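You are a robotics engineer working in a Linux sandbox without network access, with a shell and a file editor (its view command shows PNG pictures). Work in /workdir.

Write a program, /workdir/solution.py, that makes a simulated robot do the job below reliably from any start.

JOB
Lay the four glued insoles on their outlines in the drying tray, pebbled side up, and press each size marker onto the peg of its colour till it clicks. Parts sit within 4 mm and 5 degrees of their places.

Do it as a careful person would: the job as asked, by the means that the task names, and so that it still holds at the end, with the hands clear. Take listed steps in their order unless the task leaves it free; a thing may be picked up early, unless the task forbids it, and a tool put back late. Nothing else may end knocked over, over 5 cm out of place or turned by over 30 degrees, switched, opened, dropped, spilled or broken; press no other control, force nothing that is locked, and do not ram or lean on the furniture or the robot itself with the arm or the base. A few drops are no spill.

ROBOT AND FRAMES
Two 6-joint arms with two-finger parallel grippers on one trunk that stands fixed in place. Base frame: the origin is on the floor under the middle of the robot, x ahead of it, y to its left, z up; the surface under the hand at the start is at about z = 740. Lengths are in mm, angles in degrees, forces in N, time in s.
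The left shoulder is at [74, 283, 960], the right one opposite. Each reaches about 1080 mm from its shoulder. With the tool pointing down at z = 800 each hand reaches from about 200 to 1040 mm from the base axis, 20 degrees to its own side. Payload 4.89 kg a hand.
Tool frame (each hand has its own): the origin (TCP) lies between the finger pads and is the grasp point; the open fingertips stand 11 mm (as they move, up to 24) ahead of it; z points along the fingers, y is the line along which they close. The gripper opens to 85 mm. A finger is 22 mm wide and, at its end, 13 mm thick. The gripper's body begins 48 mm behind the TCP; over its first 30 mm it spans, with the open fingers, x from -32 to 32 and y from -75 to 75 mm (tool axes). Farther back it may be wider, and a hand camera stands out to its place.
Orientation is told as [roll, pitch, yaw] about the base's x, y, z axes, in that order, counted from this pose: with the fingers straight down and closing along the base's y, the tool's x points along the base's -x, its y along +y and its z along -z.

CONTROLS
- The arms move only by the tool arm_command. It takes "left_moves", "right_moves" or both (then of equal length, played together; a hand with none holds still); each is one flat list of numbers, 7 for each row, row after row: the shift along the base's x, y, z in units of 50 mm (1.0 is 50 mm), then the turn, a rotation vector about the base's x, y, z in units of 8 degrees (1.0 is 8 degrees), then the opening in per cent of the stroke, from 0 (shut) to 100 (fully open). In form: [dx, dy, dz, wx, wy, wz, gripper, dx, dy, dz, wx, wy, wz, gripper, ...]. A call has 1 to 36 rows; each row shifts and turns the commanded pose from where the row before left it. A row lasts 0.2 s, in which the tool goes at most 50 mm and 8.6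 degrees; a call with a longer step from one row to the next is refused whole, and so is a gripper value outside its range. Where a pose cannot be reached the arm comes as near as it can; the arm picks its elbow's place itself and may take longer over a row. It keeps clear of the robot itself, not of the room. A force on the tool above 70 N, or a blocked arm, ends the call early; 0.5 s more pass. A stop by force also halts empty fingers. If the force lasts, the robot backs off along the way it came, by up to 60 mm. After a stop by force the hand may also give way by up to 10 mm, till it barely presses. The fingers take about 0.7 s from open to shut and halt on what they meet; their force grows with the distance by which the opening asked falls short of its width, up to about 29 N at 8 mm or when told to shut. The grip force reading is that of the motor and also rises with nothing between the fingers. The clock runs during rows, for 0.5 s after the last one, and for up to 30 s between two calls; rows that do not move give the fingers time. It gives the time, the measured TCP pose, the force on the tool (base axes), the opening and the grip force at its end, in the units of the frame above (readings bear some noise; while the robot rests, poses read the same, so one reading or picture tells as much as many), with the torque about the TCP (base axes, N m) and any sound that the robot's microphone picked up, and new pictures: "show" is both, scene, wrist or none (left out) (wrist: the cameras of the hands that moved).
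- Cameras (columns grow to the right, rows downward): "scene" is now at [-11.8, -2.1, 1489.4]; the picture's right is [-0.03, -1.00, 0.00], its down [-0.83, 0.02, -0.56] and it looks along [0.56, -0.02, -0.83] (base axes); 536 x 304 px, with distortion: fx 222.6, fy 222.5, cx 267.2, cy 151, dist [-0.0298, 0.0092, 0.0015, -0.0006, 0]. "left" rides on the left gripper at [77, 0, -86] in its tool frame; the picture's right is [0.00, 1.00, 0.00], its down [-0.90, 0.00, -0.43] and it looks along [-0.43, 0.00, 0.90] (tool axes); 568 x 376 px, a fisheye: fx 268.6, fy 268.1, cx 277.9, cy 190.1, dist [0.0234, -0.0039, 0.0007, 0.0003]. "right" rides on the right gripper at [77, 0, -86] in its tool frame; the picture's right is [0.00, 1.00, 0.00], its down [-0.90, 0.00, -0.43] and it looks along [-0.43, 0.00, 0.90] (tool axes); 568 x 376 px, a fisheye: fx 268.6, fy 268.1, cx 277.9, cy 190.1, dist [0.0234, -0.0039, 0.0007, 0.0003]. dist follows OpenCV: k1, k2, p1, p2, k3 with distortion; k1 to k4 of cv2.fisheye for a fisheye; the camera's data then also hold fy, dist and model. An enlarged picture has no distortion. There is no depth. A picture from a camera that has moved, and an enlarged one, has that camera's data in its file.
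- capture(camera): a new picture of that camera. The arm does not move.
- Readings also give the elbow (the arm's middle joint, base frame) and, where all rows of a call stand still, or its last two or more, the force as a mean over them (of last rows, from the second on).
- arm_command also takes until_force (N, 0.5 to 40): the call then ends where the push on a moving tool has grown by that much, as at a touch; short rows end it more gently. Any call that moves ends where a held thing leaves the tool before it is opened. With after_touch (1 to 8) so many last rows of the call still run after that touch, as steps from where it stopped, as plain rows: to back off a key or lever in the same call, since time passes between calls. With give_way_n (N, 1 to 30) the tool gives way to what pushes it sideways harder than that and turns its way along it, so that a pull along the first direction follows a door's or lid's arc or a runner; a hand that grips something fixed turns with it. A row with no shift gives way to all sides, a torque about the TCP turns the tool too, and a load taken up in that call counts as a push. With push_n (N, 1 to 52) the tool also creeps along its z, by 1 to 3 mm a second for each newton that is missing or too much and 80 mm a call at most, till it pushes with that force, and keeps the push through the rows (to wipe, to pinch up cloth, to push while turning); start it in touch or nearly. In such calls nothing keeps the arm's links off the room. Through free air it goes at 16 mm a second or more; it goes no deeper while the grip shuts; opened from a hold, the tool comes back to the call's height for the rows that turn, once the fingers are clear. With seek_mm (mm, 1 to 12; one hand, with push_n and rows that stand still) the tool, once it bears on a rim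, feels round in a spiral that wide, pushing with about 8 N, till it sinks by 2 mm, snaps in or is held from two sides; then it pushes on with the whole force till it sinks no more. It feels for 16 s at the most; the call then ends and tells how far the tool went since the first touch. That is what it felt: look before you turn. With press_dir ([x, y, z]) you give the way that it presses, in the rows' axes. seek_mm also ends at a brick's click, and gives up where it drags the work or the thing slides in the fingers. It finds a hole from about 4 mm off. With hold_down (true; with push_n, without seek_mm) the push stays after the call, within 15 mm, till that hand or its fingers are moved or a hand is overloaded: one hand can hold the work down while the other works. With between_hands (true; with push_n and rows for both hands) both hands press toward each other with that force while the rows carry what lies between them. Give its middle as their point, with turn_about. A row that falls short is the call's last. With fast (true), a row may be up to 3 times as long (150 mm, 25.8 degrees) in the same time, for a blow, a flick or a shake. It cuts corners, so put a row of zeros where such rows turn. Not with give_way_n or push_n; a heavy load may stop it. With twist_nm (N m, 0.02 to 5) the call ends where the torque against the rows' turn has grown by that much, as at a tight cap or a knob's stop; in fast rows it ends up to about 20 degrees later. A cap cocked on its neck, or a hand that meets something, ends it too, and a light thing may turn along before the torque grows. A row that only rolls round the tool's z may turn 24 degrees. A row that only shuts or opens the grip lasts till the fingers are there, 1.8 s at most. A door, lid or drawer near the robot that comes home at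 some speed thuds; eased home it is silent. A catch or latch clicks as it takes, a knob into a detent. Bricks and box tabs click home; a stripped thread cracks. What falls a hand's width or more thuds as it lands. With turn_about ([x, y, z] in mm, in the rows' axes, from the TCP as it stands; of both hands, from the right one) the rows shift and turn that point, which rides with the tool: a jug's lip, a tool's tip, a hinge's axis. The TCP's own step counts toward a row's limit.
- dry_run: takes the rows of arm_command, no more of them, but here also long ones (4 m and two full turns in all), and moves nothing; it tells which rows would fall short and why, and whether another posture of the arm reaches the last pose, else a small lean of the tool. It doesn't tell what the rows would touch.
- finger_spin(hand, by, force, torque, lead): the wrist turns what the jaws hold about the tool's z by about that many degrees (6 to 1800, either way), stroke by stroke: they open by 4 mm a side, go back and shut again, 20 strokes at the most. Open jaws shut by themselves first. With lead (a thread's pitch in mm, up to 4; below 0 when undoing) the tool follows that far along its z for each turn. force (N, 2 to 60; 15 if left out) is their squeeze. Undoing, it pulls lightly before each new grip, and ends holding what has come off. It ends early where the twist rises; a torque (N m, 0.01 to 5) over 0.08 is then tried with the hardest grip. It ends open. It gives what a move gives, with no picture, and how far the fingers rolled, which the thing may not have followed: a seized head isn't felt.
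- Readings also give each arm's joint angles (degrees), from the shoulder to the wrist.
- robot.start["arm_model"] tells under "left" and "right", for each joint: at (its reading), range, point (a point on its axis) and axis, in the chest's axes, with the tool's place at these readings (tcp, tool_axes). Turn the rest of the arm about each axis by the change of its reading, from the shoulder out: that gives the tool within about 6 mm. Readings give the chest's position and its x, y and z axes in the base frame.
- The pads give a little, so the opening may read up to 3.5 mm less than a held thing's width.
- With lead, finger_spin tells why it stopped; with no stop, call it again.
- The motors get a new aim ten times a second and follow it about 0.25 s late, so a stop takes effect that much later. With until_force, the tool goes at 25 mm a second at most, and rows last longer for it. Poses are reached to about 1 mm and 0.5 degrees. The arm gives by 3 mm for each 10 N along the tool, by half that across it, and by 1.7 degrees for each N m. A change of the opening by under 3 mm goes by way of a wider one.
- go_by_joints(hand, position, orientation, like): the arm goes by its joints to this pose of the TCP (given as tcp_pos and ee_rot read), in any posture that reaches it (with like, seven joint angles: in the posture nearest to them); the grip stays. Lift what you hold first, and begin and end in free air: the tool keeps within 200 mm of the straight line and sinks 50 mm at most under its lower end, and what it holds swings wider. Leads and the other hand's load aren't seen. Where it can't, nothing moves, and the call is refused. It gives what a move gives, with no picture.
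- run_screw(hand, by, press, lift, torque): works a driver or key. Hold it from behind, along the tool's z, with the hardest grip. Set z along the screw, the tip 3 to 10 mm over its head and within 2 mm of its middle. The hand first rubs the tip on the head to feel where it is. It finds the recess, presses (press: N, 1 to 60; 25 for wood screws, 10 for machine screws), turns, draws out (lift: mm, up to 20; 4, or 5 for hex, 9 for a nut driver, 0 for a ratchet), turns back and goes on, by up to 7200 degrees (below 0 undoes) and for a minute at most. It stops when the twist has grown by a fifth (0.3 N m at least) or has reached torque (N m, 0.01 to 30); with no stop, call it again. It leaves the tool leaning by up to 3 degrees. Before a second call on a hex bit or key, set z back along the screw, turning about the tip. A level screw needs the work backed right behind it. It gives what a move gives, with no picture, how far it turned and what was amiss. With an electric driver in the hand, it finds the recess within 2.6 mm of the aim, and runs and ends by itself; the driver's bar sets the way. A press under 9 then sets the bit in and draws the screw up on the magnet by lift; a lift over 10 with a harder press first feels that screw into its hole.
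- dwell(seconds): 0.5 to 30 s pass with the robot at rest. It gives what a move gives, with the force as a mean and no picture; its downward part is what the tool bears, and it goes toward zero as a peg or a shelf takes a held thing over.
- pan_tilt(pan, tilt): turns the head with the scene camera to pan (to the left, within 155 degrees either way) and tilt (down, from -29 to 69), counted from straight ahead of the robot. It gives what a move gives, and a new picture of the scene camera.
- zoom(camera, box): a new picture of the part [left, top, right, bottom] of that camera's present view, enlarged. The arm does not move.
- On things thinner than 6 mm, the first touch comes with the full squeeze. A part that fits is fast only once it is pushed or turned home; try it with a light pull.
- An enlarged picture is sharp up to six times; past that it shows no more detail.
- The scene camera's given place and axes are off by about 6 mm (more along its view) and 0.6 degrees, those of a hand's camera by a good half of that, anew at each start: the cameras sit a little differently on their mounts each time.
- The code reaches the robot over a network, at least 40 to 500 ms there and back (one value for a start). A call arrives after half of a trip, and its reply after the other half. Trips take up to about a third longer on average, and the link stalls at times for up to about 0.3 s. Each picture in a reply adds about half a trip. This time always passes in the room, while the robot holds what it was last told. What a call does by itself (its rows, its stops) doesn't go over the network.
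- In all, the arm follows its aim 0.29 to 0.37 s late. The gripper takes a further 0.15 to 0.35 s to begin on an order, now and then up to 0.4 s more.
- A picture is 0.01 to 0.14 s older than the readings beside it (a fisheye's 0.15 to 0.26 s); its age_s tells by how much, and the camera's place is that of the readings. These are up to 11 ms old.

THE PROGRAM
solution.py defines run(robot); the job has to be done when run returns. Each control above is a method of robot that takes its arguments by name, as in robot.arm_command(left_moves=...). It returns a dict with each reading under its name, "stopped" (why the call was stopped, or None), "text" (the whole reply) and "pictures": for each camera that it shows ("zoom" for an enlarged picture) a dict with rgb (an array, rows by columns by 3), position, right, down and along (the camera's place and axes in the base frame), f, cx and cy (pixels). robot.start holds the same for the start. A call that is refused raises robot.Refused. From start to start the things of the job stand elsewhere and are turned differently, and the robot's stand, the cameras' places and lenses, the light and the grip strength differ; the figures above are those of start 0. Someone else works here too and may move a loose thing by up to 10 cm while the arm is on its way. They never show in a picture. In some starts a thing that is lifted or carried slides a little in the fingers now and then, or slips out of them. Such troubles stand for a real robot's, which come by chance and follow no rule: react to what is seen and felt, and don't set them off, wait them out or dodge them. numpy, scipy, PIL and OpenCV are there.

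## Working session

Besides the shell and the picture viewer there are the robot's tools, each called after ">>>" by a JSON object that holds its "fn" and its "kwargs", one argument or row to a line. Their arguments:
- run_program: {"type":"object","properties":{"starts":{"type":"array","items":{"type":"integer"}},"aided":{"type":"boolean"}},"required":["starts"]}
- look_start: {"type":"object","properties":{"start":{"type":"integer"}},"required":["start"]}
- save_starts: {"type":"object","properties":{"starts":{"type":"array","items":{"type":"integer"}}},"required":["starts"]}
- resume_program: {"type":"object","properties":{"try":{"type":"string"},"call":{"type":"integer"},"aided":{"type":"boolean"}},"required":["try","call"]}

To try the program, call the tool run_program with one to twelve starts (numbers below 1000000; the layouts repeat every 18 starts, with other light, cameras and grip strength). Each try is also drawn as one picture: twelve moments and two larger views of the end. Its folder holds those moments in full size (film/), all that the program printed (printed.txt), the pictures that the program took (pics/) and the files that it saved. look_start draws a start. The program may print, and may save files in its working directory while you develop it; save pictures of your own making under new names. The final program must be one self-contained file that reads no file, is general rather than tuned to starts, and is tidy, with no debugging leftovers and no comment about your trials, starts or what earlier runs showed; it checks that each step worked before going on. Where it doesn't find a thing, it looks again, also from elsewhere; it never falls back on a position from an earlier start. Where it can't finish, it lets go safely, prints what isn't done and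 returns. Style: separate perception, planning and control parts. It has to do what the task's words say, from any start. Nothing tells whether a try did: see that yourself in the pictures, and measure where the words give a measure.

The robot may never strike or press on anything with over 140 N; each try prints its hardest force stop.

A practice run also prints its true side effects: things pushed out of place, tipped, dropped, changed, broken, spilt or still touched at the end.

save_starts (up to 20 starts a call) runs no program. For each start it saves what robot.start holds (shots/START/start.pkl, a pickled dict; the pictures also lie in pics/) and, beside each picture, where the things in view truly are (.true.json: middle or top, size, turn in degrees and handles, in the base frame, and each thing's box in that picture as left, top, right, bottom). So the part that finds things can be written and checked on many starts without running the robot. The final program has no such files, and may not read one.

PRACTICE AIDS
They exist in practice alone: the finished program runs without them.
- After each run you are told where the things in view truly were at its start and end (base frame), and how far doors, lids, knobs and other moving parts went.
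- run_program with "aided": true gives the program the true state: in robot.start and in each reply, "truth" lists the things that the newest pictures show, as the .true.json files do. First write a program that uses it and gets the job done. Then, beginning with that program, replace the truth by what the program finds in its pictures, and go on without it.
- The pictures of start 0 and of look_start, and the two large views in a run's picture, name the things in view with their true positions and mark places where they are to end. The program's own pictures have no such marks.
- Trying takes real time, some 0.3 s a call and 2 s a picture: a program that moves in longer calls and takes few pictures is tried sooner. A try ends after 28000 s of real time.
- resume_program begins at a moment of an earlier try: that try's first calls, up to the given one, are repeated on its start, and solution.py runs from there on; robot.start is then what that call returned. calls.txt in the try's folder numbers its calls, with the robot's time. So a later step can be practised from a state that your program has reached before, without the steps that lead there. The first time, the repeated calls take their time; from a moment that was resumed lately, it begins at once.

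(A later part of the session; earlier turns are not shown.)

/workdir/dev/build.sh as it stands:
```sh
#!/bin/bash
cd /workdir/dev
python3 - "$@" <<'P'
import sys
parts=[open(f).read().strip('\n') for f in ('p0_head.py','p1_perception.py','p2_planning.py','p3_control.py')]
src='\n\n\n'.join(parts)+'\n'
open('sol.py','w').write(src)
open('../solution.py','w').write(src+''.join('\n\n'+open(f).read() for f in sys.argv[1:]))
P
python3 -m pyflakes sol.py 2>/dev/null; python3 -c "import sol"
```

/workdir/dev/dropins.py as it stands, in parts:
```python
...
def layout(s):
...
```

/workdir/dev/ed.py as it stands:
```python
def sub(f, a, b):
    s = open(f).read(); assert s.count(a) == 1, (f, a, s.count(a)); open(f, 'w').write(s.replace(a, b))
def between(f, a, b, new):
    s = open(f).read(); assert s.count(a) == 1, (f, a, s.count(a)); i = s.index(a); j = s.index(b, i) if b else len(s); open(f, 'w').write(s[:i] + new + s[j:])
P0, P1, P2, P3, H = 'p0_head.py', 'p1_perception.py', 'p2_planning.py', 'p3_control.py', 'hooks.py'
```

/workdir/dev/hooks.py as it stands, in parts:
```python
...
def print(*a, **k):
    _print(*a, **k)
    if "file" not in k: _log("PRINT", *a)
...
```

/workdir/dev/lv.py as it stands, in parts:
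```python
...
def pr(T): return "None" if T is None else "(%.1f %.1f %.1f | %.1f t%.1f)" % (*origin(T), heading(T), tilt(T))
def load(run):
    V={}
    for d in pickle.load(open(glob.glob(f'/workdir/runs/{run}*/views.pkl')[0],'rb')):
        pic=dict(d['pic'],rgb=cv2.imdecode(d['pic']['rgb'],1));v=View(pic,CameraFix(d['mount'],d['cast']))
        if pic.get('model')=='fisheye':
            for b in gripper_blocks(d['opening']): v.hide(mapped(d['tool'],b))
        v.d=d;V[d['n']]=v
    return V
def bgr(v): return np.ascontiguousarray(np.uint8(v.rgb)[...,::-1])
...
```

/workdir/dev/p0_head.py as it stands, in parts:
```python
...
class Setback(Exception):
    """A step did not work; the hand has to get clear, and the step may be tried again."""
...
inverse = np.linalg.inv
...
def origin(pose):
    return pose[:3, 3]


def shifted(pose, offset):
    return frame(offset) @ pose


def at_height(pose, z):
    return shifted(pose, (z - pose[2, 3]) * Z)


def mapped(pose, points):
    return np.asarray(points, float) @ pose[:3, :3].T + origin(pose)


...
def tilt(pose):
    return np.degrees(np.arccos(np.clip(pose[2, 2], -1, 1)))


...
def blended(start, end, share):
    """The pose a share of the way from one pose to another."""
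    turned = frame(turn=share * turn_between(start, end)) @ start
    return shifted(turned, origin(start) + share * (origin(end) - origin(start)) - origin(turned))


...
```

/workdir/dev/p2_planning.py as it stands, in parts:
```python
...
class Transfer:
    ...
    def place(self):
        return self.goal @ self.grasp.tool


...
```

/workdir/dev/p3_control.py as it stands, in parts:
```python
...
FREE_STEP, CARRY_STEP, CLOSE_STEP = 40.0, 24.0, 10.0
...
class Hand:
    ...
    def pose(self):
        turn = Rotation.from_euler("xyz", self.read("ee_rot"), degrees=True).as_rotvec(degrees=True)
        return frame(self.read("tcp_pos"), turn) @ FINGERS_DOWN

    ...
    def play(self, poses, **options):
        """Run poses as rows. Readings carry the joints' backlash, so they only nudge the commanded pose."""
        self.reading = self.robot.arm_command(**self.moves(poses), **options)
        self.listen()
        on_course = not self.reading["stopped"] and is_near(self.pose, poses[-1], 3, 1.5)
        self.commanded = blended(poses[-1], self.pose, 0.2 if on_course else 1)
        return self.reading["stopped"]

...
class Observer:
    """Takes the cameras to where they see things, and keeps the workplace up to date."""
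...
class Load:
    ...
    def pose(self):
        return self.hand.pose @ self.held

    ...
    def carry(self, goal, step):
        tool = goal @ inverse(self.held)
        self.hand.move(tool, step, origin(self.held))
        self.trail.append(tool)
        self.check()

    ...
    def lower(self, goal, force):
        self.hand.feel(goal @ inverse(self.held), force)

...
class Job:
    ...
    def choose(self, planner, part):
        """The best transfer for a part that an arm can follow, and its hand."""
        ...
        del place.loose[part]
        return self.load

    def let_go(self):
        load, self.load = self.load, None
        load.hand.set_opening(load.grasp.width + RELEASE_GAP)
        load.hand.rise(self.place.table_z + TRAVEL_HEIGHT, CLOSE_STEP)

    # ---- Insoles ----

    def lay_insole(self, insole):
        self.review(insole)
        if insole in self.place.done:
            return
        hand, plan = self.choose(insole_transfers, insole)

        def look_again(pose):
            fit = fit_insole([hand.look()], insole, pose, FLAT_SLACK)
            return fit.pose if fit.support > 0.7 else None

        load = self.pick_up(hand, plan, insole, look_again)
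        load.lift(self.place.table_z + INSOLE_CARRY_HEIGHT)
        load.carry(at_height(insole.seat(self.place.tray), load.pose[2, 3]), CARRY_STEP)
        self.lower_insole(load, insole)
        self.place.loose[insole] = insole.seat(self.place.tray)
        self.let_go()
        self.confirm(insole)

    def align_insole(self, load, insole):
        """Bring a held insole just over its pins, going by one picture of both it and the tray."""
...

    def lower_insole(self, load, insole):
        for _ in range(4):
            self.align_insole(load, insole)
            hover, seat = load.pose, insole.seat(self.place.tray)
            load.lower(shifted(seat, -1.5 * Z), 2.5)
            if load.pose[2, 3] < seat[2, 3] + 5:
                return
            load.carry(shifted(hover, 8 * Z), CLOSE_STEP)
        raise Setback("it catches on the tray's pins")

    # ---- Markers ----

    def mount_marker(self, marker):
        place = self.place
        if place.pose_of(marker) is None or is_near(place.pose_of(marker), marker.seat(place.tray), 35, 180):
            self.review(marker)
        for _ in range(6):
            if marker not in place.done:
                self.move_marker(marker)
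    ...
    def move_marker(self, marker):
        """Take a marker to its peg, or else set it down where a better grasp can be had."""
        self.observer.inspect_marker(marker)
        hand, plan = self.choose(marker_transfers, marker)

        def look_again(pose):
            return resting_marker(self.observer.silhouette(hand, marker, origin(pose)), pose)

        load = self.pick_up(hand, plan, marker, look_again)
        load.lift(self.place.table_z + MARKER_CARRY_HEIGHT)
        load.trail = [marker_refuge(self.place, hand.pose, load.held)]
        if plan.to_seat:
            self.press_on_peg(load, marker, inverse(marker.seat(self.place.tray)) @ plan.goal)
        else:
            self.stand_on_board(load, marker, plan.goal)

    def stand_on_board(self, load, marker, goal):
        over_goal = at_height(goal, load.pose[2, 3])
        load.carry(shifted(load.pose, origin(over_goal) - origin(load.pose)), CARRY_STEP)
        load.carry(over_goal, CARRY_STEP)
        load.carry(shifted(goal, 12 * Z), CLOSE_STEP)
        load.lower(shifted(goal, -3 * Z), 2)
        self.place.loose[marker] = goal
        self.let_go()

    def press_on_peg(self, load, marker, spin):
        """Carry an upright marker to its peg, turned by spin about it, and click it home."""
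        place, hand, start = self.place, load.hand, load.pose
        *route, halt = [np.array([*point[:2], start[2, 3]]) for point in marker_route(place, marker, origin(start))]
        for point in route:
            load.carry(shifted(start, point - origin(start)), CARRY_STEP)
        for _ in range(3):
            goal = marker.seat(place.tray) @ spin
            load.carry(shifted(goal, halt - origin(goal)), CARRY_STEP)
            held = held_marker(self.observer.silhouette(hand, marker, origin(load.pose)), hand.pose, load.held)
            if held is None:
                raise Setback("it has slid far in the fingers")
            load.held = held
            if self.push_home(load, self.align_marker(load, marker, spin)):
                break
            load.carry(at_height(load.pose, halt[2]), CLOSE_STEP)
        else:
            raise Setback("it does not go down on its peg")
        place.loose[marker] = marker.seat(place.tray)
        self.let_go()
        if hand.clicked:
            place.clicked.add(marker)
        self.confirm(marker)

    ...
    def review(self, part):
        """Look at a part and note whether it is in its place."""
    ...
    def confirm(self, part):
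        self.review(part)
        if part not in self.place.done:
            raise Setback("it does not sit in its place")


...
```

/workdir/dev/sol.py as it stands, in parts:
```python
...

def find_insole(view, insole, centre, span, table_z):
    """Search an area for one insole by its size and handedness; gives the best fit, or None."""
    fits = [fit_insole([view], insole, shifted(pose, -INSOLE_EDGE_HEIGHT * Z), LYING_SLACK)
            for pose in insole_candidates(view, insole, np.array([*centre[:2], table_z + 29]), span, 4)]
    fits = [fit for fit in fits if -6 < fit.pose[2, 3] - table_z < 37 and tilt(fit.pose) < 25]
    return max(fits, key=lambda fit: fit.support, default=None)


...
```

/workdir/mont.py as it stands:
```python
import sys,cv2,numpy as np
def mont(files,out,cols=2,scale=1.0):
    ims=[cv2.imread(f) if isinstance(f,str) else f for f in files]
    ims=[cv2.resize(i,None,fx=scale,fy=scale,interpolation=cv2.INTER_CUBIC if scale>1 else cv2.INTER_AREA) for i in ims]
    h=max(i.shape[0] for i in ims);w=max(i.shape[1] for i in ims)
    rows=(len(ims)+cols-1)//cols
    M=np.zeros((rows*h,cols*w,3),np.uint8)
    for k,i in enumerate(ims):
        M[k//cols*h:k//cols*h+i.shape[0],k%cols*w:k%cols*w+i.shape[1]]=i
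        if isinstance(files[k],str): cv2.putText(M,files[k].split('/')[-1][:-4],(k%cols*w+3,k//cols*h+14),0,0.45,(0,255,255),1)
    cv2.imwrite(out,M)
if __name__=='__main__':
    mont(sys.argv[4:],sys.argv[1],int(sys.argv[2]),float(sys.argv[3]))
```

```bash
cd /workdir/dev; cat > /tmp/chk.py <<'E'
import sys; sys.path.insert(0,'/workdir/dev')
from dropins import *
out=pickle.load(open('drops_i.pkl','rb'))
print(np.histogram([tilt(P) for *_,P in out],[0,2,7,12,18,25,35,60,181])[0])
print(np.sort([abs(np.degrees(np.arcsin(P[2,1]))) for *_,P in out])[-15:])
L={}
for j,(s,k,P) in enumerate(out):
    if tilt(P)>20:
        if s not in L: L[s]=layout(s)[1]
        print(j,s,k,pr(P),mapped(inverse(L[s].tray),origin(P)).round())
E
python3 /tmp/chk.py
cat > e_ins2.py <<'E'
from ed import *
between(P3,'    def lay_insole(self, insole):','        def look_again(pose):\n            fit','''    def lay_insole(self, insole):
        self.review(insole)
        for _ in range(3):
            if insole not in self.place.done:
                self.move_insole(insole)
                self.review(insole)
        if insole not in self.place.done:
            raise Setback("it does not sit in its place")

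    def move_insole(self, insole):
        """Take an insole to its outline, or else set it down where a better grasp can be had."""
        hand, plan = self.choose(insole_transfers, insole)

''')
sub(P3,'''        load.carry(at_height(insole.seat(self.place.tray), load.pose[2, 3]), CARRY_STEP)
        self.lower_insole(load, insole)
        self.place.loose[insole] = insole.seat(self.place.tray)
        self.let_go()
        self.confirm(insole)
''','''        if plan.to_seat:
            self.set_on_outline(load, insole)
        else:
            self.set_on_board(load, insole, plan.goal)
''')
between(P3,'    def lower_insole(self, load, insole):','    # ---- Markers ----','''    def set_on_outline(self, load, insole):
        load.carry(at_height(insole.seat(self.place.tray), load.pose[2, 3]), CARRY_STEP)
        for _ in range(4):
            self.align_insole(load, insole)
            hover, seat = load.pose, insole.seat(self.place.tray)
            load.lower(shifted(seat, -1.5 * Z), 2.5)
            if load.pose[2, 3] < seat[2, 3] + 5:
                break
            load.carry(shifted(hover, 8 * Z), CLOSE_STEP)
        else:
            raise Setback("it catches on the tray's pins")
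        self.place.loose[insole] = seat
        self.let_go()

''')
between(P3,'    def stand_on_board(self, load, marker, goal):','    def press_on_peg','')
sub(P3,'self.stand_on_board(load, marker, plan.goal)','self.set_on_board(load, marker, plan.goal)')
sub(P3,'''    # ---- Insoles ----
''','''    def set_on_board(self, load, part, goal):
        over_goal = at_height(goal, load.pose[2, 3])
        load.carry(shifted(load.pose, origin(over_goal) - origin(load.pose)), CARRY_STEP)
        load.carry(over_goal, CARRY_STEP)
        load.carry(shifted(goal, 12 * Z), CLOSE_STEP)
        load.lower(shifted(goal, -3 * Z), 2)
        self.place.loose[part] = goal
        self.let_go()

    # ---- Insoles ----
''')
sub(P1,'''if -6 < fit.pose[2, 3] - table_z < 37 and tilt(fit.pose) < 25]''','''if -6 < fit.pose[2, 3] - table_z < 37 and tilt(fit.pose) < 48
            and abs(fit.pose[2, 1]) < np.sin(np.radians(16))]''')
E
python3 e_ins2.py; ./build.sh; grep -n "confirm" p3_control.py
```

```text
[260  40  68  37  17   7   3   0]
[5.3  5.3  5.3  5.3  5.34 5.34 5.52 5.92 6.24 6.4  6.98 7.08 7.26 7.3  7.38]
25 1 0 (577.4 -99.8 764.1 | -96.0 t25.9) [-205.    3.   18.]
37 1 2 (582.8 -99.2 768.1 | -107.3 t26.1) [-206.    9.   22.]
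40 1 2 (582.5 -127.7 766.1 | -89.4 t25.4) [-177.    8.   20.]
49 2 0 (584.4 -155.4 766.4 | -90.4 t27.2) [-189.   -3.   20.]
88 3 2 (481.8 -165.0 763.4 | -88.7 t25.2) [-183.   13.   17.]
148 6 0 (584.9 -58.4 760.1 | -95.5 t40.3) [-199.   -7.   14.]
149 6 0 (584.5 -131.1 766.5 | -92.3 t21.6) [-126.   -7.   21.]
194 8 0 (545.2 -124.8 761.8 | -101.2 t44.4) [-197.   16.   16.]
218 9 0 (620.3 -221.9 767.0 | -90.5 t21.5) [-124.    3.   21.]
230 9 2 (632.3 -164.5 764.2 | -89.8 t25.2) [-181.   15.   18.]
243 10 0 (541.5 -151.3 763.4 | -94.2 t21.6) [-204.   26.   17.]
269 11 0 (519.1 -76.4 765.2 | -95.3 t21.0) [-129.    4.   19.]
288 12 0 (592.7 -138.4 766.5 | -85.1 t23.1) [-108.   -2.   21.]
322 13 1 (563.7 -56.9 760.8 | -95.0 t39.0) [-198.   -1.   15.]
350 14 2 (523.4 -279.3 762.8 | 159.7 t20.8) [178.  -2.  17.]
351 14 2 (522.6 -270.1 763.9 | 166.9 t22.5) [187.  -1.  18.]
353 14 2 (520.3 -277.6 763.9 | 160.6 t23.1) [180.   1.  18.]
398 16 2 (441.5 -158.5 759.8 | -93.8 t29.3) [-193.   16.   14.]
413 17 0 (451.0 -168.3 767.0 | -86.5 t21.8) [-84.   1.  21.]
607:        self.confirm(marker)
654:        self.confirm(marker)
674:    def confirm(self, part):
```

```bash
cd /workdir/dev; python3 - <<'E'
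from ed import *
sub(P1,'''    fits = [fit for fit in fits if -6 < fit.pose[2, 3] - table_z < 37 and tilt(fit.pose) < 48
            and abs(fit.pose[2, 1]) < np.sin(np.radians(16))]
    return max(fits, key=lambda fit: fit.support, default=None)
''','''    return max((fit for fit in fits if can_rest(fit.pose, table_z)), key=lambda fit: fit.support, default=None)
''')
sub(P1,'''def find_insole(view''','''def can_rest(pose, table_z):
    """Whether an insole can lie like this: it may lean far to one side, but hardly along its length."""
    return -6 < pose[2, 3] - table_z < 37 and tilt(pose) < 48 and abs(pose[2, 1]) < 0.25


def find_insole(view''')
E
cat > drop_edge.py <<'E'
# ---- drop insoles at the tray's edge on purpose ----
_rng = np.random.default_rng(); _edrops = Counter(); _set = Job.set_on_outline
def _set2(self, load, insole):
    if _edrops[insole] >= 1: return _set(self, load, insole)
    _edrops[insole] += 1; place, hand = self.place, load.hand
    start = load.pose; goal = at_height(insole.seat(place.tray), start[2, 3])
    a, b = [mapped(inverse(place.tray), origin(p))[0] for p in (start, goal)]
    x = np.sign(a) * _rng.uniform(178, 208); u = np.clip((x - a) / (b - a), 0, 1)
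    load.carry(blended(start, goal, u), CARRY_STEP)
    hand.asked_opening = load.grasp.width + 14; hand.play([hand.commanded] * 4)
    raise Setback("DROPPED at %.0f" % x)
Job.set_on_outline = _set2
Job.mount_marker = lambda self, marker: self.place.done.add(marker)
Observer.check_marker = lambda self, marker: True
E
./build.sh hooks.py drop_edge.py
```

```text
(no output)
```

>>> {"fn": "run_program", "kwargs": {
  "starts": [6,8,9,13,14,16],
  "aided": true
}}

```text
start 6: the program ran to its end; ended at 402 s after 147 calls; force stops 0; side effects: none; picture: runs/025_start6/film.png
truly, at the start (base frame, mm): drying tray middle [592.0, -257.0, 753.0], turned -90.0 degrees; small left insole middle [577.0, 234.0, 764.0], turned -92.0 degrees; small right insole middle [585.0, 30.0, 764.0], turned -91.0 degrees; large left insole middle [581.0, 132.0, 764.0], turned -88.0 degrees; large right insole middle [581.0, 340.0, 764.0], turned -89.0 degrees; size marker middle [392.0, 103.0, 751.0], turned 154.0 degrees; size marker middle [402.0, 6.0, 751.0], turned 38.0 degrees; insole board middle [565.0, 185.0, 750.0], turned -90.0 degrees; sample label middle [733.0, 555.0, 815.0], turned -90.0 degrees; label feeder middle [771.0, 554.0, 777.0], turned -90.0 degrees; drying tray leaflet middle [909.0, -48.0, 873.0], turned -82.0 degrees; orange-banded insole pair middle [632.0, 569.0, 749.0], turned -178.0 degrees; green-banded insole pair middle [538.0, 570.0, 749.0], turned 178.0 degrees; green buffing cloth middle [715.0, -632.0, 762.0]; yellow duster middle [550.0, -624.0, 754.0]; yellow-banded insole pair middle [444.0, 569.0, 749.0], turned -177.0 degrees
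truly, at the end (base frame, mm): drying tray middle [592.0, -257.0, 753.0], turned -90.0 degrees; small left insole middle [577.0, 234.0, 764.0], turned -92.0 degrees; small right insole middle [587.0, -51.0, 761.0], turned -94.0 degrees; large left insole middle [581.0, 132.0, 764.0], turned -88.0 degrees; large right insole middle [581.0, 340.0, 764.0], turned -89.0 degrees; size marker middle [392.0, 103.0, 751.0], turned 154.0 degrees; size marker middle [402.0, 6.0, 751.0], turned 38.0 degrees; yellow-banded insole pair middle [444.0, 569.0, 749.0], turned -177.0 degrees; yellow duster middle [550.0, -624.0, 754.0]; green-banded insole pair middle [538.0, 570.0, 749.0], turned 178.0 degrees; sample box right inner wall middle [540.0, 753.0, 741.0], turned to 0.0 degrees (shut 90.0, open 0.0); sample box right wall top middle [540.0, 792.0, 741.0], turned to 0.0 degrees (shut 90.0, open 0.0); orange-banded insole pair middle [632.0, 569.0, 749.0], turned -178.0 degrees; sample box right outer wall middle [540.0, 832.0, 741.0], turned to -0.0 degrees (shut 90.0, open 0.0); sample label middle [733.0, 555.0, 815.0], turned -90.0 degrees; green buffing cloth middle [715.0, -632.0, 762.0]
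truly, parts that move: sample box right inner wall turns from 90 (shut) to 0 (open) degrees: 0 at the start, 0 to 0 on the way, 0 at the end; sample box right wall top turns from 90 (shut) to 0 (open) degrees: 0 at the start, 0 to 0 on the way, 0 at the end; sample box right outer wall turns from 90 (shut) to 0 (open) degrees: -0 at the start, -0 to -0 on the way, -0 at the end
small right insole: DROPPED at -200
small right insole: no grasp is free and in reach
small right insole: no grasp is free and in reach
small right insole: no grasp is free and in reach
small right insole: no grasp is free and in reach
small right insole: no grasp is free and in reach
small right insole: no grasp is free and in reach
small right insole: no grasp is free and in reach
small right insole: no grasp is free and in reach
small right insole: no grasp is free and in reach
Stopped: small right insole did not work.
Not done: small right insole, small left insole, large left insole, large right insole, yellow marker, red marker
calls 147 real 611 sim 402.2 {'arm_command': [57, 208.3], 'pan_tilt': [10, 22.4], 'zoom': [10, 23.7], 'dry_run': [35, 47.3], 'capture': [35, 78.2]} cpu 170

start 8: the program ran to its end; ended at 440 s after 147 calls; force stops 0; side effects: none; picture: runs/025_start8/film.png
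truly, at the start (base frame, mm): drying tray middle [516.0, -320.0, 753.0], turned -94.0 degrees; small left insole middle [556.0, 169.0, 764.0], turned -92.0 degrees; small right insole middle [565.0, -36.0, 764.0], turned -91.0 degrees; large left insole middle [560.0, 67.0, 764.0], turned -88.0 degrees; large right insole middle [560.0, 275.0, 764.0], turned -89.0 degrees; size marker middle [415.0, 200.0, 759.0], turned 154.0 degrees; size marker middle [380.0, 246.0, 752.0], turned 92.0 degrees; insole board middle [544.0, 120.0, 750.0], turned -90.0 degrees; sample label middle [683.0, 505.0, 815.0], turned -90.0 degrees; label feeder middle [721.0, 505.0, 777.0], turned -90.0 degrees; drying tray leaflet middle [849.0, -115.0, 873.0], turned -102.0 degrees; orange-banded insole pair middle [582.0, 520.0, 749.0], turned -178.0 degrees; green-banded insole pair middle [488.0, 520.0, 749.0], turned 178.0 degrees; green buffing cloth middle [665.0, -682.0, 762.0]; yellow duster middle [501.0, -674.0, 754.0]
truly, at the end (base frame, mm): drying tray middle [516.0, -320.0, 753.0], turned -94.0 degrees; small left insole middle [556.0, 169.0, 764.0], turned -92.0 degrees; small right insole middle [545.0, -117.0, 761.0], turned -98.0 degrees; large left insole middle [560.0, 67.0, 764.0], turned -88.0 degrees; large right insole middle [560.0, 275.0, 764.0], turned -89.0 degrees; size marker middle [415.0, 200.0, 759.0], turned 154.0 degrees; size marker middle [380.0, 246.0, 752.0], turned 92.0 degrees; yellow duster middle [501.0, -674.0, 754.0]; yellow-banded insole pair middle [394.0, 520.0, 749.0], turned -177.0 degrees; sample box right inner wall middle [489.0, 703.0, 741.0], turned to 0.0 degrees (shut 90.0, open 0.0); green-banded insole pair middle [488.0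, 520.0, 749.0], turned 178.0 degrees; sample box right wall top middle [489.0, 742.0, 741.0], turned to 0.0 degrees (shut 90.0, open 0.0); sample box right outer wall middle [489.0, 782.0, 741.0], turned to -0.0 degrees (shut 90.0, open 0.0); orange-banded insole pair middle [582.0, 520.0, 749.0], turned -178.0 degrees; sample label middle [683.0, 505.0, 815.0], turned -90.0 degrees; green buffing cloth middle [665.0, -682.0, 762.0]
truly, parts that move: sample box right inner wall turns from 90 (shut) to 0 (open) degrees: 0 at the start, 0 to 0 on the way, 0 at the end; sample box right wall top turns from 90 (shut) to 0 (open) degrees: 0 at the start, 0 to 0 on the way, 0 at the end; sample box right outer wall turns from 90 (shut) to 0 (open) degrees: -0 at the start, -0 to -0 on the way, -0 at the end; sample box right back ear turns from 90 (shut) to 0 (open) degrees: 0 at the start, 0 to 0 on the way, 0 at the end; sample box right front ear turns from 90 (shut) to 0 (open) degrees: -0 at the start, -0 to -0 on the way, -0 at the end
small right insole: DROPPED at -192
small right insole: no grasp is free and in reach
small right insole: no grasp is free and in reach
small right insole: no grasp is free and in reach
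small right insole: no grasp is free and in reach
small right insole: no grasp is free and in reach
small right insole: no grasp is free and in reach
small right insole: no grasp is free and in reach
small right insole: no grasp is free and in reach
small right insole: no grasp is free and in reach
Stopped: small right insole did not work.
Not done: small right insole, small left insole, large left insole, large right insole, yellow marker, red marker
calls 147 real 630 sim 439.9 {'arm_command': [57, 212.9], 'pan_tilt': [10, 24.3], 'zoom': [10, 26.2], 'dry_run': [35, 57.2], 'capture': [35, 82.0]} cpu 170

start 9: the program ran to its end; ended at 661 s after 308 calls; force stops 0; side effects: none; picture: runs/025_start9/film.png
truly, at the start (base frame, mm): drying tray middle [617.0, -346.0, 753.0], turned -90.0 degrees; small left insole middle [627.0, 134.0, 764.0], turned -92.0 degrees; small right insole middle [635.0, -70.0, 764.0], turned -91.0 degrees; large left insole middle [631.0, 32.0, 764.0], turned -88.0 degrees; large right insole middle [631.0, 240.0, 764.0], turned -89.0 degrees; size marker middle [445.0, 264.0, 751.0], turned -114.0 degrees; size marker middle [486.0, 130.0, 759.0], turned -38.0 degrees; insole board middle [615.0, 85.0, 750.0], turned -90.0 degrees; drying tray leaflet middle [921.0, -148.0, 873.0], turned -91.0 degrees; yellow-banded insole pair middle [494.0, 470.0, 749.0], turned -177.0 degrees; green-banded insole pair middle [588.0, 470.0, 749.0], turned 178.0 degrees; orange-banded insole pair middle [682.0, 470.0, 749.0], turned -178.0 degrees; sample label middle [783.0, 455.0, 815.0], turned -90.0 degrees
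truly, at the end (base frame, mm): drying tray middle [617.0, -354.0, 753.0], turned -89.0 degrees; small left insole middle [607.0, -145.0, 773.0], turned -179.0 degrees; small right insole middle [614.0, -296.0, 757.0], turned -89.0 degrees; large left insole middle [631.0, 32.0, 764.0], turned -88.0 degrees; large right insole middle [631.0, 240.0, 764.0], turned -89.0 degrees; size marker middle [445.0, 264.0, 751.0], turned -114.0 degrees; size marker middle [486.0, 130.0, 759.0], turned -38.0 degrees; sample box right front ear middle [498.0, 747.0, 741.0], turned to -0.0 degrees (shut 90.0, open 0.0); yellow-banded insole pair middle [494.0, 470.0, 749.0], turned -177.0 degrees; sample box right inner wall middle [589.0, 653.0, 741.0], turned to 0.0 degrees (shut 90.0, open 0.0); sample box right wall top middle [589.0, 692.0, 741.0], turned to 0.0 degrees (shut 90.0, open 0.0); yellow duster middle [601.0, -724.0, 754.0]; sample box right outer wall middle [589.0, 732.0, 741.0], turned to -0.0 degrees (shut 90.0, open 0.0); green-banded insole pair middle [588.0, 470.0, 749.0], turned 178.0 degrees; sample box front wall middle [496.0, 885.0, 741.0], turned to -0.0 degrees (shut 90.0, open 0.0); sample box right back ear middle [681.0, 747.0, 741.0], turned to 0.0 degrees (shut 90.0, open 0.0)
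truly, parts that move: sample box right front ear turns from 90 (shut) to 0 (open) degrees: -0 at the start, -0 to -0 on the way, -0 at the end; sample box right inner wall turns from 90 (shut) to 0 (open) degrees: 0 at the start, 0 to 0 on the way, 0 at the end; sample box right wall top turns from 90 (shut) to 0 (open) degrees: 0 at the start, 0 to 0 on the way, 0 at the end; sample box right outer wall turns from 90 (shut) to 0 (open) degrees: -0 at the start, -0 to -0 on the way, -0 at the end; sample box front wall turns from 90 (shut) to 0 (open) degrees: -0 at the start, -0 to -0 on the way, -0 at the end; sample box right back ear turns from 90 (shut) to 0 (open) degrees: 0 at the start, 0 to 0 on the way, 0 at the end
small right insole: DROPPED at -202
small left insole: DROPPED at -199
small left insole: it is not held in the fingers
small left insole: it is not where it was
small left insole: it is not in sight
small left insole: it is not in sight
small left insole: it is not in sight
small left insole: it is not in sight
small left insole: it is not in sight
small left insole: it is not in sight
small left insole: it is not in sight
Stopped: small left insole did not work.
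Not done: small left insole, large left insole, large right insole, yellow marker, red marker
calls 308 real 942 sim 660.5 {'arm_command': [123, 344.5], 'pan_tilt': [11, 24.5], 'zoom': [22, 64.2], 'dry_run': [75, 99.8], 'capture': [77, 159.5]} cpu 190

start 13: the program ran to its end; ended at 581 s after 249 calls; force stops 0; side effects: none; picture: runs/025_start13/film.png
truly, at the start (base frame, mm): drying tray middle [565.0, -255.0, 753.0], turned -90.0 degrees; small left insole middle [577.0, 234.0, 764.0], turned -92.0 degrees; small right insole middle [585.0, 30.0, 764.0], turned -91.0 degrees; large left insole middle [581.0, 132.0, 764.0], turned -88.0 degrees; large right insole middle [581.0, 340.0, 764.0], turned -89.0 degrees; size marker middle [438.0, 38.0, 759.0], turned -168.0 degrees; size marker middle [393.0, 117.0, 751.0], turned 59.0 degrees; insole board middle [565.0, 185.0, 750.0], turned -90.0 degrees; drying tray leaflet middle [879.0, -44.0, 873.0], turned -98.0 degrees; green-banded insole pair middle [538.0, 570.0, 749.0], turned 178.0 degrees
truly, at the end (base frame, mm): drying tray middle [565.0, -255.0, 753.0], turned -90.0 degrees; small left insole middle [562.0, -106.0, 757.0], turned -90.0 degrees; small right insole middle [562.0, -197.0, 757.0], turned -90.0 degrees; large left insole middle [579.0, -56.0, 766.0], turned -94.0 degrees; large right insole middle [581.0, 340.0, 764.0], turned -89.0 degrees; size marker middle [438.0, 38.0, 759.0], turned -168.0 degrees; size marker middle [393.0, 117.0, 751.0], turned 59.0 degrees; yellow-banded insole pair middle [444.0, 569.0, 749.0], turned -177.0 degrees; yellow duster middle [550.0, -624.0, 754.0]; green-banded insole pair middle [538.0, 570.0, 749.0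], turned 178.0 degrees; sample box right inner wall middle [540.0, 753.0, 741.0], turned to 0.0 degrees (shut 90.0, open 0.0); sample box right wall top middle [540.0, 792.0, 741.0], turned to 0.0 degrees (shut 90.0, open 0.0); orange-banded insole pair middle [632.0, 569.0, 749.0], turned -178.0 degrees; sample box right front ear middle [448.0, 847.0, 741.0], turned to -0.0 degrees (shut 90.0, open 0.0); sample box right outer wall middle [540.0, 832.0, 741.0], turned to -0.0 degrees (shut 90.0, open 0.0); sample label middle [733.0, 555.0, 815.0], turned -90.0 degrees
truly, parts that move: sample box right inner wall turns from 90 (shut) to 0 (open) degrees: 0 at the start, 0 to 0 on the way, 0 at the end; sample box right wall top turns from 90 (shut) to 0 (open) degrees: 0 at the start, 0 to 0 on the way, 0 at the end; sample box right front ear turns from 90 (shut) to 0 (open) degrees: -0 at the start, -0 to -0 on the way, -0 at the end; sample box right outer wall turns from 90 (shut) to 0 (open) degrees: -0 at the start, -0 to -0 on the way, -0 at the end
small right insole: DROPPED at -206
small left insole: DROPPED at -187
large left insole: DROPPED at -185
large left insole: no grasp is free and in reach
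large left insole: no grasp is free and in reach
large left insole: no grasp is free and in reach
large left insole: no grasp is free and in reach
large left insole: no grasp is free and in reach
large left insole: no grasp is free and in reach
large left insole: no grasp is free and in reach
large left insole: no grasp is free and in reach
large left insole: no grasp is free and in reach
Stopped: large left insole did not work.
Not done: large left insole, large right insole, yellow marker, red marker
calls 249 real 849 sim 581.2 {'arm_command': [115, 356.5], 'pan_tilt': [12, 25.6], 'zoom': [12, 31.0], 'dry_run': [53, 64.3], 'capture': [57, 119.2]} cpu 193

start 14: the program ran to its end; ended at 680 s after 301 calls; force stops 0; side effects: none; picture: runs/025_start14/film.png
truly, at the start (base frame, mm): drying tray middle [531.0, -457.0, 753.0], turned 93.0 degrees; small left insole middle [527.0, 84.0, 764.0], turned -92.0 degrees; small right insole middle [535.0, -120.0, 764.0], turned -91.0 degrees; large left insole middle [531.0, -18.0, 764.0], turned -89.0 degrees; large right insole middle [531.0, 190.0, 764.0], turned -89.0 degrees; size marker middle [419.0, -196.0, 751.0], turned 15.0 degrees; size marker middle [357.0, 133.0, 755.0], turned 45.0 degrees; insole board middle [515.0, 35.0, 750.0], turned -90.0 degrees; drying tray leaflet middle [832.0, -219.0, 873.0], turned -94.0 degrees; sample label middle [683.0, 405.0, 815.0], turned -90.0 degrees; yellow duster middle [500.0, -774.0, 754.0]
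truly, at the end (base frame, mm): drying tray middle [531.0, -457.0, 753.0], turned 93.0 degrees; small left insole middle [541.0, -604.0, 757.0], turned 93.0 degrees; small right insole middle [538.0, -515.0, 757.0], turned 93.0 degrees; large left insole middle [517.0, -412.0, 757.0], turned 93.0 degrees; large right insole middle [510.0, -312.0, 757.0], turned 93.0 degrees; size marker middle [419.0, -196.0, 751.0], turned 15.0 degrees; size marker middle [358.0, 132.0, 755.0], turned 46.0 degrees; sample box right wall top middle [490.0, 642.0, 741.0], turned to 0.0 degrees (shut 90.0, open 0.0); sample box right inner wall middle [490.0, 603.0, 741.0], turned to 0.0 degrees (shut 90.0, open 0.0); sample box right outer wall middle [490.0, 682.0, 741.0], turned to -0.0 degrees (shut 90.0, open 0.0); yellow duster middle [500.0, -774.0, 754.0]; sample box right back ear middle [581.0, 697.0, 741.0], turned to 0.0 degrees (shut 90.0, open 0.0); yellow-banded insole pair middle [394.0, 419.0, 749.0], turned -177.0 degrees; green-banded insole pair middle [488.0, 420.0, 749.0], turned 178.0 degrees; sample box middle [490.0, 835.0, 741.0], turned -90.0 degrees; orange-banded insole pair middle [582.0, 419.0, 749.0], turned -178.0 degrees
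truly, parts that move: sample box right wall top turns from 90 (shut) to 0 (open) degrees: 0 at the start, 0 to 0 on the way, 0 at the end; sample box right inner wall turns from 90 (shut) to 0 (open) degrees: 0 at the start, 0 to 0 on the way, 0 at the end; sample box right outer wall turns from 90 (shut) to 0 (open) degrees: -0 at the start, -0 to -0 on the way, -0 at the end; sample box right back ear turns from 90 (shut) to 0 (open) degrees: 0 at the start, 0 to 0 on the way, 0 at the end; sample box front wall turns from 90 (shut) to 0 (open) degrees: -0 at the start, -0 to -0 on the way, -0 at the end; sample box right front ear turns from 90 (shut) to 0 (open) degrees: -0 at the start, -0 to -0 on the way, -0 at the end
small right insole: DROPPED at 197
small left insole: DROPPED at 184
large left insole: DROPPED at 179
large right insole: DROPPED at 179
All insoles and markers are in their places.
calls 301 real 869 sim 679.6 {'arm_command': [153, 458.9], 'pan_tilt': [5, 11.0], 'zoom': [9, 25.9], 'dry_run': [63, 72.4], 'capture': [71, 163.0]} cpu 103

start 16: the program ran to its end; ended at 672 s after 270 calls; force stops 0; side effects: none; picture: runs/025_start16/film.png
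truly, at the start (base frame, mm): drying tray middle [436.0, -352.0, 753.0], turned -87.0 degrees; small left insole middle [427.0, 134.0, 764.0], turned -92.0 degrees; small right insole middle [435.0, -70.0, 764.0], turned -91.0 degrees; large left insole middle [431.0, 32.0, 764.0], turned -88.0 degrees; large right insole middle [431.0, 240.0, 764.0], turned -89.0 degrees; size marker middle [241.0, -73.0, 751.0], turned -157.0 degrees; size marker middle [260.0, 123.0, 755.0], turned 90.0 degrees; sample label middle [583.0, 455.0, 815.0], turned -90.0 degrees; insole board middle [415.0, 85.0, 750.0], turned -90.0 degrees; label feeder middle [621.0, 454.0, 777.0], turned -90.0 degrees; drying tray leaflet middle [771.0, -161.0, 873.0], turned -90.0 degrees; orange-banded insole pair middle [482.0, 469.0, 749.0], turned -178.0 degrees; green-banded insole pair middle [388.0, 470.0, 749.0], turned 178.0 degrees
truly, at the end (base frame, mm): drying tray middle [436.0, -352.0, 753.0], turned -87.0 degrees; small left insole middle [426.0, -204.0, 757.0], turned -87.0 degrees; small right insole middle [430.0, -294.0, 757.0], turned -88.0 degrees; large left insole middle [438.0, -156.0, 768.0], turned -91.0 degrees; large right insole middle [431.0, 240.0, 764.0], turned -89.0 degrees; size marker middle [241.0, -73.0, 751.0], turned -157.0 degrees; size marker middle [260.0, 123.0, 755.0], turned 90.0 degrees; yellow duster middle [400.0, -724.0, 754.0]; sample box right inner wall middle [390.0, 653.0, 741.0], turned to 0.0 degrees (shut 90.0, open 0.0); sample box right wall top middle [390.0, 692.0, 741.0], turned to 0.0 degrees (shut 90.0, open 0.0); sample box right outer wall middle [390.0, 732.0, 741.0], turned to -0.0 degrees (shut 90.0, open 0.0);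 sample label middle [583.0, 455.0, 815.0], turned -90.0 degrees; sample box right back ear middle [481.0, 747.0, 741.0], turned to 0.0 degrees (shut 90.0, open 0.0); green buffing cloth middle [565.0, -732.0, 762.0]; green-banded insole pair middle [388.0, 470.0, 749.0], turned 178.0 degrees; orange-banded insole pair middle [482.0, 469.0, 749.0], turned -178.0 degrees
truly, parts that move: sample box right inner wall turns from 90 (shut) to 0 (open) degrees: 0 at the start, 0 to 0 on the way, 0 at the end; sample box right wall top turns from 90 (shut) to 0 (open) degrees: 0 at the start, 0 to 0 on the way, 0 at the end; sample box right outer wall turns from 90 (shut) to 0 (open) degrees: -0 at the start, -0 to -0 on the way, -0 at the end; sample box right back ear turns from 90 (shut) to 0 (open) degrees: 0 at the start, 0 to 0 on the way, 0 at the end; sample box right lid wing turns from 90 (shut) to 0 (open) degrees: 0 at the start, 0 to 0 on the way, 0 at the end; sample box right front ear turns from 90 (shut) to 0 (open) degrees: -0 at the start, -0 to -0 on the way, -0 at the end
small right insole: DROPPED at -181
small left insole: DROPPED at -208
large left insole: DROPPED at -193
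large left insole: no grasp is free and in reach
large left insole: no grasp is free and in reach
large left insole: no grasp is free and in reach
large left insole: no grasp is free and in reach
large left insole: no grasp is free and in reach
large left insole: no grasp is free and in reach
large left insole: no grasp is free and in reach
large left insole: no grasp is free and in reach
large left insole: no grasp is free and in reach
Stopped: large left insole did not work.
Not done: large left insole, large right insole, yellow marker, red marker
calls 270 real 930 sim 671.9 {'arm_command': [129, 396.7], 'pan_tilt': [12, 28.6], 'zoom': [13, 35.7], 'dry_run': [56, 79.0], 'capture': [60, 132.7]} cpu 203
```

```bash
cd /workdir/runs; for s in 6 8 13 16; do echo == $s; grep -E "lying|PRINT|dry:" 025_start$s/log.txt | tail -6 | cut -c1-220; done; echo == 9; grep -vE "   fit| tray|  move" 025_start9/log.txt | sed -n '/DROPPED at -199/,$p' | head -40 | cut -c1-220; cat /workdir/dev/lv.py
```

```text
== 6
[134|352] PRINT small right insole: no grasp is free and in reach
[146|386]  lying small right insole (586.6 -53.2 757.8 | -94.3 t30.9) 0.94 true[587.0, -51.0, 761.0] y-94.0 t34 z[732.0, 790.0]
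[146|386] PRINT small right insole: no grasp is free and in reach
[146|386] PRINT Stopped: small right insole did not work.
[147|402] PRINT Not done: small right insole, small left insole, large left insole, large right insole, yellow marker, red marker
[147|402] PRINT calls 147 real 611 sim 402.2 {'arm_command': [57, 208.3], 'pan_tilt': [10, 22.4], 'zoom': [10, 23.7], 'dry_run': [35, 47.3], 'capture': [35, 78.2]} cpu 170
== 8
[134|386] PRINT small right insole: no grasp is free and in reach
[146|424]  lying small right insole (544.3 -117.9 757.3 | -98.5 t31.0) 0.96 true[545.0, -117.0, 761.0] y-98.0 t35 z[732.0, 791.0]
[146|424] PRINT small right insole: no grasp is free and in reach
[146|424] PRINT Stopped: small right insole did not work.
[147|440] PRINT Not done: small right insole, small left insole, large left insole, large right insole, yellow marker, red marker
[147|440] PRINT calls 147 real 630 sim 439.9 {'arm_command': [57, 212.9], 'pan_tilt': [10, 24.3], 'zoom': [10, 26.2], 'dry_run': [35, 57.2], 'capture': [35, 82.0]} cpu 170
== 13
[236|532] PRINT large left insole: no grasp is free and in reach
[248|566]  lying large left insole (578.2 -58.2 762.6 | -94.7 t32.2) 0.79 true[579.0, -56.0, 766.0] y-94.0 t35 z[732.0, 800.0]
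[248|566] PRINT large left insole: no grasp is free and in reach
[248|566] PRINT Stopped: large left insole did not work.
[249|581] PRINT Not done: large left insole, large right insole, yellow marker, red marker
[249|581] PRINT calls 249 real 849 sim 581.2 {'arm_command': [115, 356.5], 'pan_tilt': [12, 25.6], 'zoom': [12, 31.0], 'dry_run': [53, 64.3], 'capture': [57, 119.2]} cpu 193
== 16
[257|620] PRINT large left insole: no grasp is free and in reach
[269|656]  lying large left insole (436.6 -157.8 764.8 | -91.1 t30.2) 0.87 true[438.0, -156.0, 768.0] y-91.0 t33 z[735.0, 800.0]
[269|656] PRINT large left insole: no grasp is free and in reach
[269|656] PRINT Stopped: large left insole did not work.
[270|672] PRINT Not done: large left insole, large right insole, yellow marker, red marker
[270|672] PRINT calls 270 real 930 sim 671.9 {'arm_command': [129, 396.7], 'pan_tilt': [12, 28.6], 'zoom': [13, 35.7], 'dry_run': [56, 79.0], 'capture': [60, 132.7]} cpu 203
== 9
[98|202] PRINT small left insole: DROPPED at -199
[99|204]   grip 59.1 59.0 0.1
[102|213] furniture ['(637.0 -349.5 746.0 | -90.0 t0.0)', '(629.5 91.5 748.0 | 89.5 t0.0)'] [  9.8 -16.2]
[103|213]  find small left insole ('(621.6 -149.2 772.5 | -91.8 t27.6)', np.float64(0.91))
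[103|213] search 103 small left insole (621.6 -149.2 772.5 | -91.8 t27.6)
[103|213]  find large left insole ('(658.0 -150.7 744.6 | -88.9 t18.9)', np.float64(0.56))
[103|213] search 103 large left insole False
[103|213]  find large right insole ('(625.8 -145.6 769.7 | 81.6 t7.0)', np.float64(0.32))
[103|213] search 103 large right insole False
[103|213] search 103 yellow marker (463.5 271.5 755.0 | 0.0 t0.0)
[103|213] search 103 red marker (503.5 135.5 755.0 | 0.0 t0.0)
[104|213]  find large left insole ('(663.0 -151.9 737.8 | -88.7 t18.5)', np.float64(0.51))
[104|213] search 104 large left insole False
[104|213]  find large right insole ('(630.5 -146.9 764.1 | 82.0 t7.5)', np.float64(0.35))
[104|213] search 104 large right insole False
[110|231]  board 110 (616.0 84.0 748.0 | 90.0 t0.0)
[113|236]  lying small left insole (610.7 -151.8 763.3 | -91.1 t29.7) 0.88 true[610.0, -150.0, 767.0] y-91.0 t31 z[740.0, 793.0]
[113|236]  seated False (-45.5 -2.5 10.3 | -1.4 t29.7)
[114|236] PLAN small left insole right (583.4 -148.1 773.6 | y3.5 l-5.6,-1.4) -> (627.8 -78.8 786.6 | y-176.8 l-0.0,-1.4) w51.1 o67.1 False
[115|247]   grip 67.1 66.7 0.1
[119|255]   feel (583.5 -147.9 773.5 | y3.6 l-5.6,-1.4) free at [-0.3  0.2 -0.5] F [ 0.2  0.  -0.2] T [-2.  1.  0.]
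[120|257]   grip 0 12.5 36.8
[120|257] PRINT small left insole: it is not held in the fingers
[121|259]   grip 59.1 59.7 0.0
[124|270] furniture ['(638.5 -357.0 746.0 | -90.0 t0.0)', '(629.5 87.0 748.0 | 89.5 t0.0)'] [  9.6 -16.1]
[125|270]  find small left insole ('(627.4 46.9 761.3 | 99.6 t20.9)', np.float64(0.42))
[125|270] search 125 small left insole False
[125|270]  find large left insole ('(641.2 244.2 765.5 | -87.4 t4.7)', np.float64(0.41))
[125|270] search 125 large left insole False
[125|270]  find large right insole None
[125|270] search 125 large right insole False
[125|270] search 125 yellow marker (463.5 271.0 755.0 | 0.0 t0.0)
[125|270] search 125 red marker (503.5 135.0 755.0 | 0.0 t0.0)
[126|270]  find small left insole ('(613.5 -290.3 772.9 | -89.8 t7.9)', np.float64(0.43))
[126|270] search 126 small left insole False
[126|270]  find large left insole ('(607.6 -280.1 772.4 | 86.2 t4.0)', np.float64(0.36))
[126|270] search 126 large left insole False
[126|270]  find large right insole None
[126|270] search 126 large right insole False
[132|289]  board 132 (616.0 61.5 748.0 | 89.0 t0.0)
import pickle,sys,time,glob
sys.path[:0]=['/workdir/dev','/workdir']
from sol import *
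from mont import mont
np.set_printoptions(precision=2,suppress=True,linewidth=200)
def pr(T): return "None" if T is None else "(%.1f %.1f %.1f | %.1f t%.1f)" % (*origin(T), heading(T), tilt(T))
def load(run):
    V={}
    for d in pickle.load(open(glob.glob(f'/workdir/runs/{run}*/views.pkl')[0],'rb')):
        pic=dict(d['pic'],rgb=cv2.imdecode(d['pic']['rgb'],1));v=View(pic,CameraFix(d['mount'],d['cast']))
        if pic.get('model')=='fisheye':
            for b in gripper_blocks(d['opening']): v.hide(mapped(d['tool'],b))
        v.d=d;V[d['n']]=v
    return V
def bgr(v): return np.ascontiguousarray(np.uint8(v.rgb)[...,::-1])
def draw(im,v,pts,c=(255,0,255)):
    for q in v.project(pts).reshape(-1,2):
        if np.abs(q).max()<3000: cv2.circle(im,tuple(int(x) for x in np.round(q)),0,c,-1)
    return im
def truth(v,name,z=None):
    t=[x for x in v.d['truth'] or [] if x['name']==name]
    return t and frame((*t[0]['centre'][:2],z or t[0]['centre'][2]),t[0]['yaw']*Z)
if __name__=='__main__':
    V=load(sys.argv[1]);mont([bgr(V[int(n)]) for n in sys.argv[2:]],'/workdir/pics/a.png',min(3,len(sys.argv)-2))
```

```bash
cd /workdir/dev; python3 - <<'E'
from lv import *
ims=[]
V=load('025_start9'); print(sorted(V)[20:50])
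for n in (110,113,118,125): 
    if n in V: ims.append(cv2.resize(bgr(V[n]),(568,376)))
V=load('025_start6'); k=sorted(V); print(k[-5:])
ims+= [bgr(V[n]) for n in k[-2:]]
mont(ims,'/workdir/pics/a.png',3)
E
grep -vE "   fit| tray" ../runs/025_start9/log.txt | sed -n '/^\[113/,/^\[122/p' | cut -c1-200; grep "   fit" ../runs/025_start9/log.txt | grep -E "^\[11[0-9]"
```

```text
[76, 79, 82, 85, 88, 93, 103, 104, 107, 110, 113, 118, 125, 126, 129, 132, 135, 136, 139, 142, 145, 148, 151, 154, 157, 160, 161, 164, 167, 170]
[134, 137, 140, 143, 146]
[113|236]  lying small left insole (610.7 -151.8 763.3 | -91.1 t29.7) 0.88 true[610.0, -150.0, 767.0] y-91.0 t31 z[740.0, 793.0]
[113|236]  seated False (-45.5 -2.5 10.3 | -1.4 t29.7)
[114|236] PLAN small left insole right (583.4 -148.1 773.6 | y3.5 l-5.6,-1.4) -> (627.8 -78.8 786.6 | y-176.8 l-0.0,-1.4) w51.1 o67.1 False
[115|247]   grip 67.1 66.7 0.1
[116|249]   move right (583.4 -148.1 840.0 | y3.5 l-5.6,-1.4) err [-0.3 -0.8  0.5] [-0.1 -0.  -0.2]
[117|251]   move right (583.4 -148.1 820.7 | y3.5 l-5.6,-1.4) err [ 0.4  1.2 -0.5] [-0.1 -0.  -0.2]
[119|255]   feel (583.5 -147.9 773.5 | y3.6 l-5.6,-1.4) free at [-0.3  0.2 -0.5] F [ 0.2  0.  -0.2] T [-2.  1.  0.]
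[120|257]   grip 0 12.5 36.8
[120|257] PRINT small left insole: it is not held in the fingers
[121|259]   grip 59.1 59.7 0.0
[122|263]   move right (582.2 -145.3 840.0 | y2.7 l-4.8,-1.1) err [ 1.6 -2.9  2.4] [-0.8 -0.2  0.8]
[110|231]    fit [110] (15, 15, 6, 3, 5, 8) (611.3 -153.1 766.7 | -88.6 t31.0) 0.98
[113|236]    fit [113] (15, 15, 6, 3, 5, 8) (611.0 -151.1 765.3 | -90.8 t30.8) 0.95
[113|236]    fit [110, 113] (15, 15, 6, 3, 5, 8) (610.7 -151.8 763.3 | -91.1 t29.7) 0.88
[118|251]    fit [118] (5, 5, 0, 0, 0, 4) (610.9 -151.6 763.2 | -91.0 t29.7) 0.95
```

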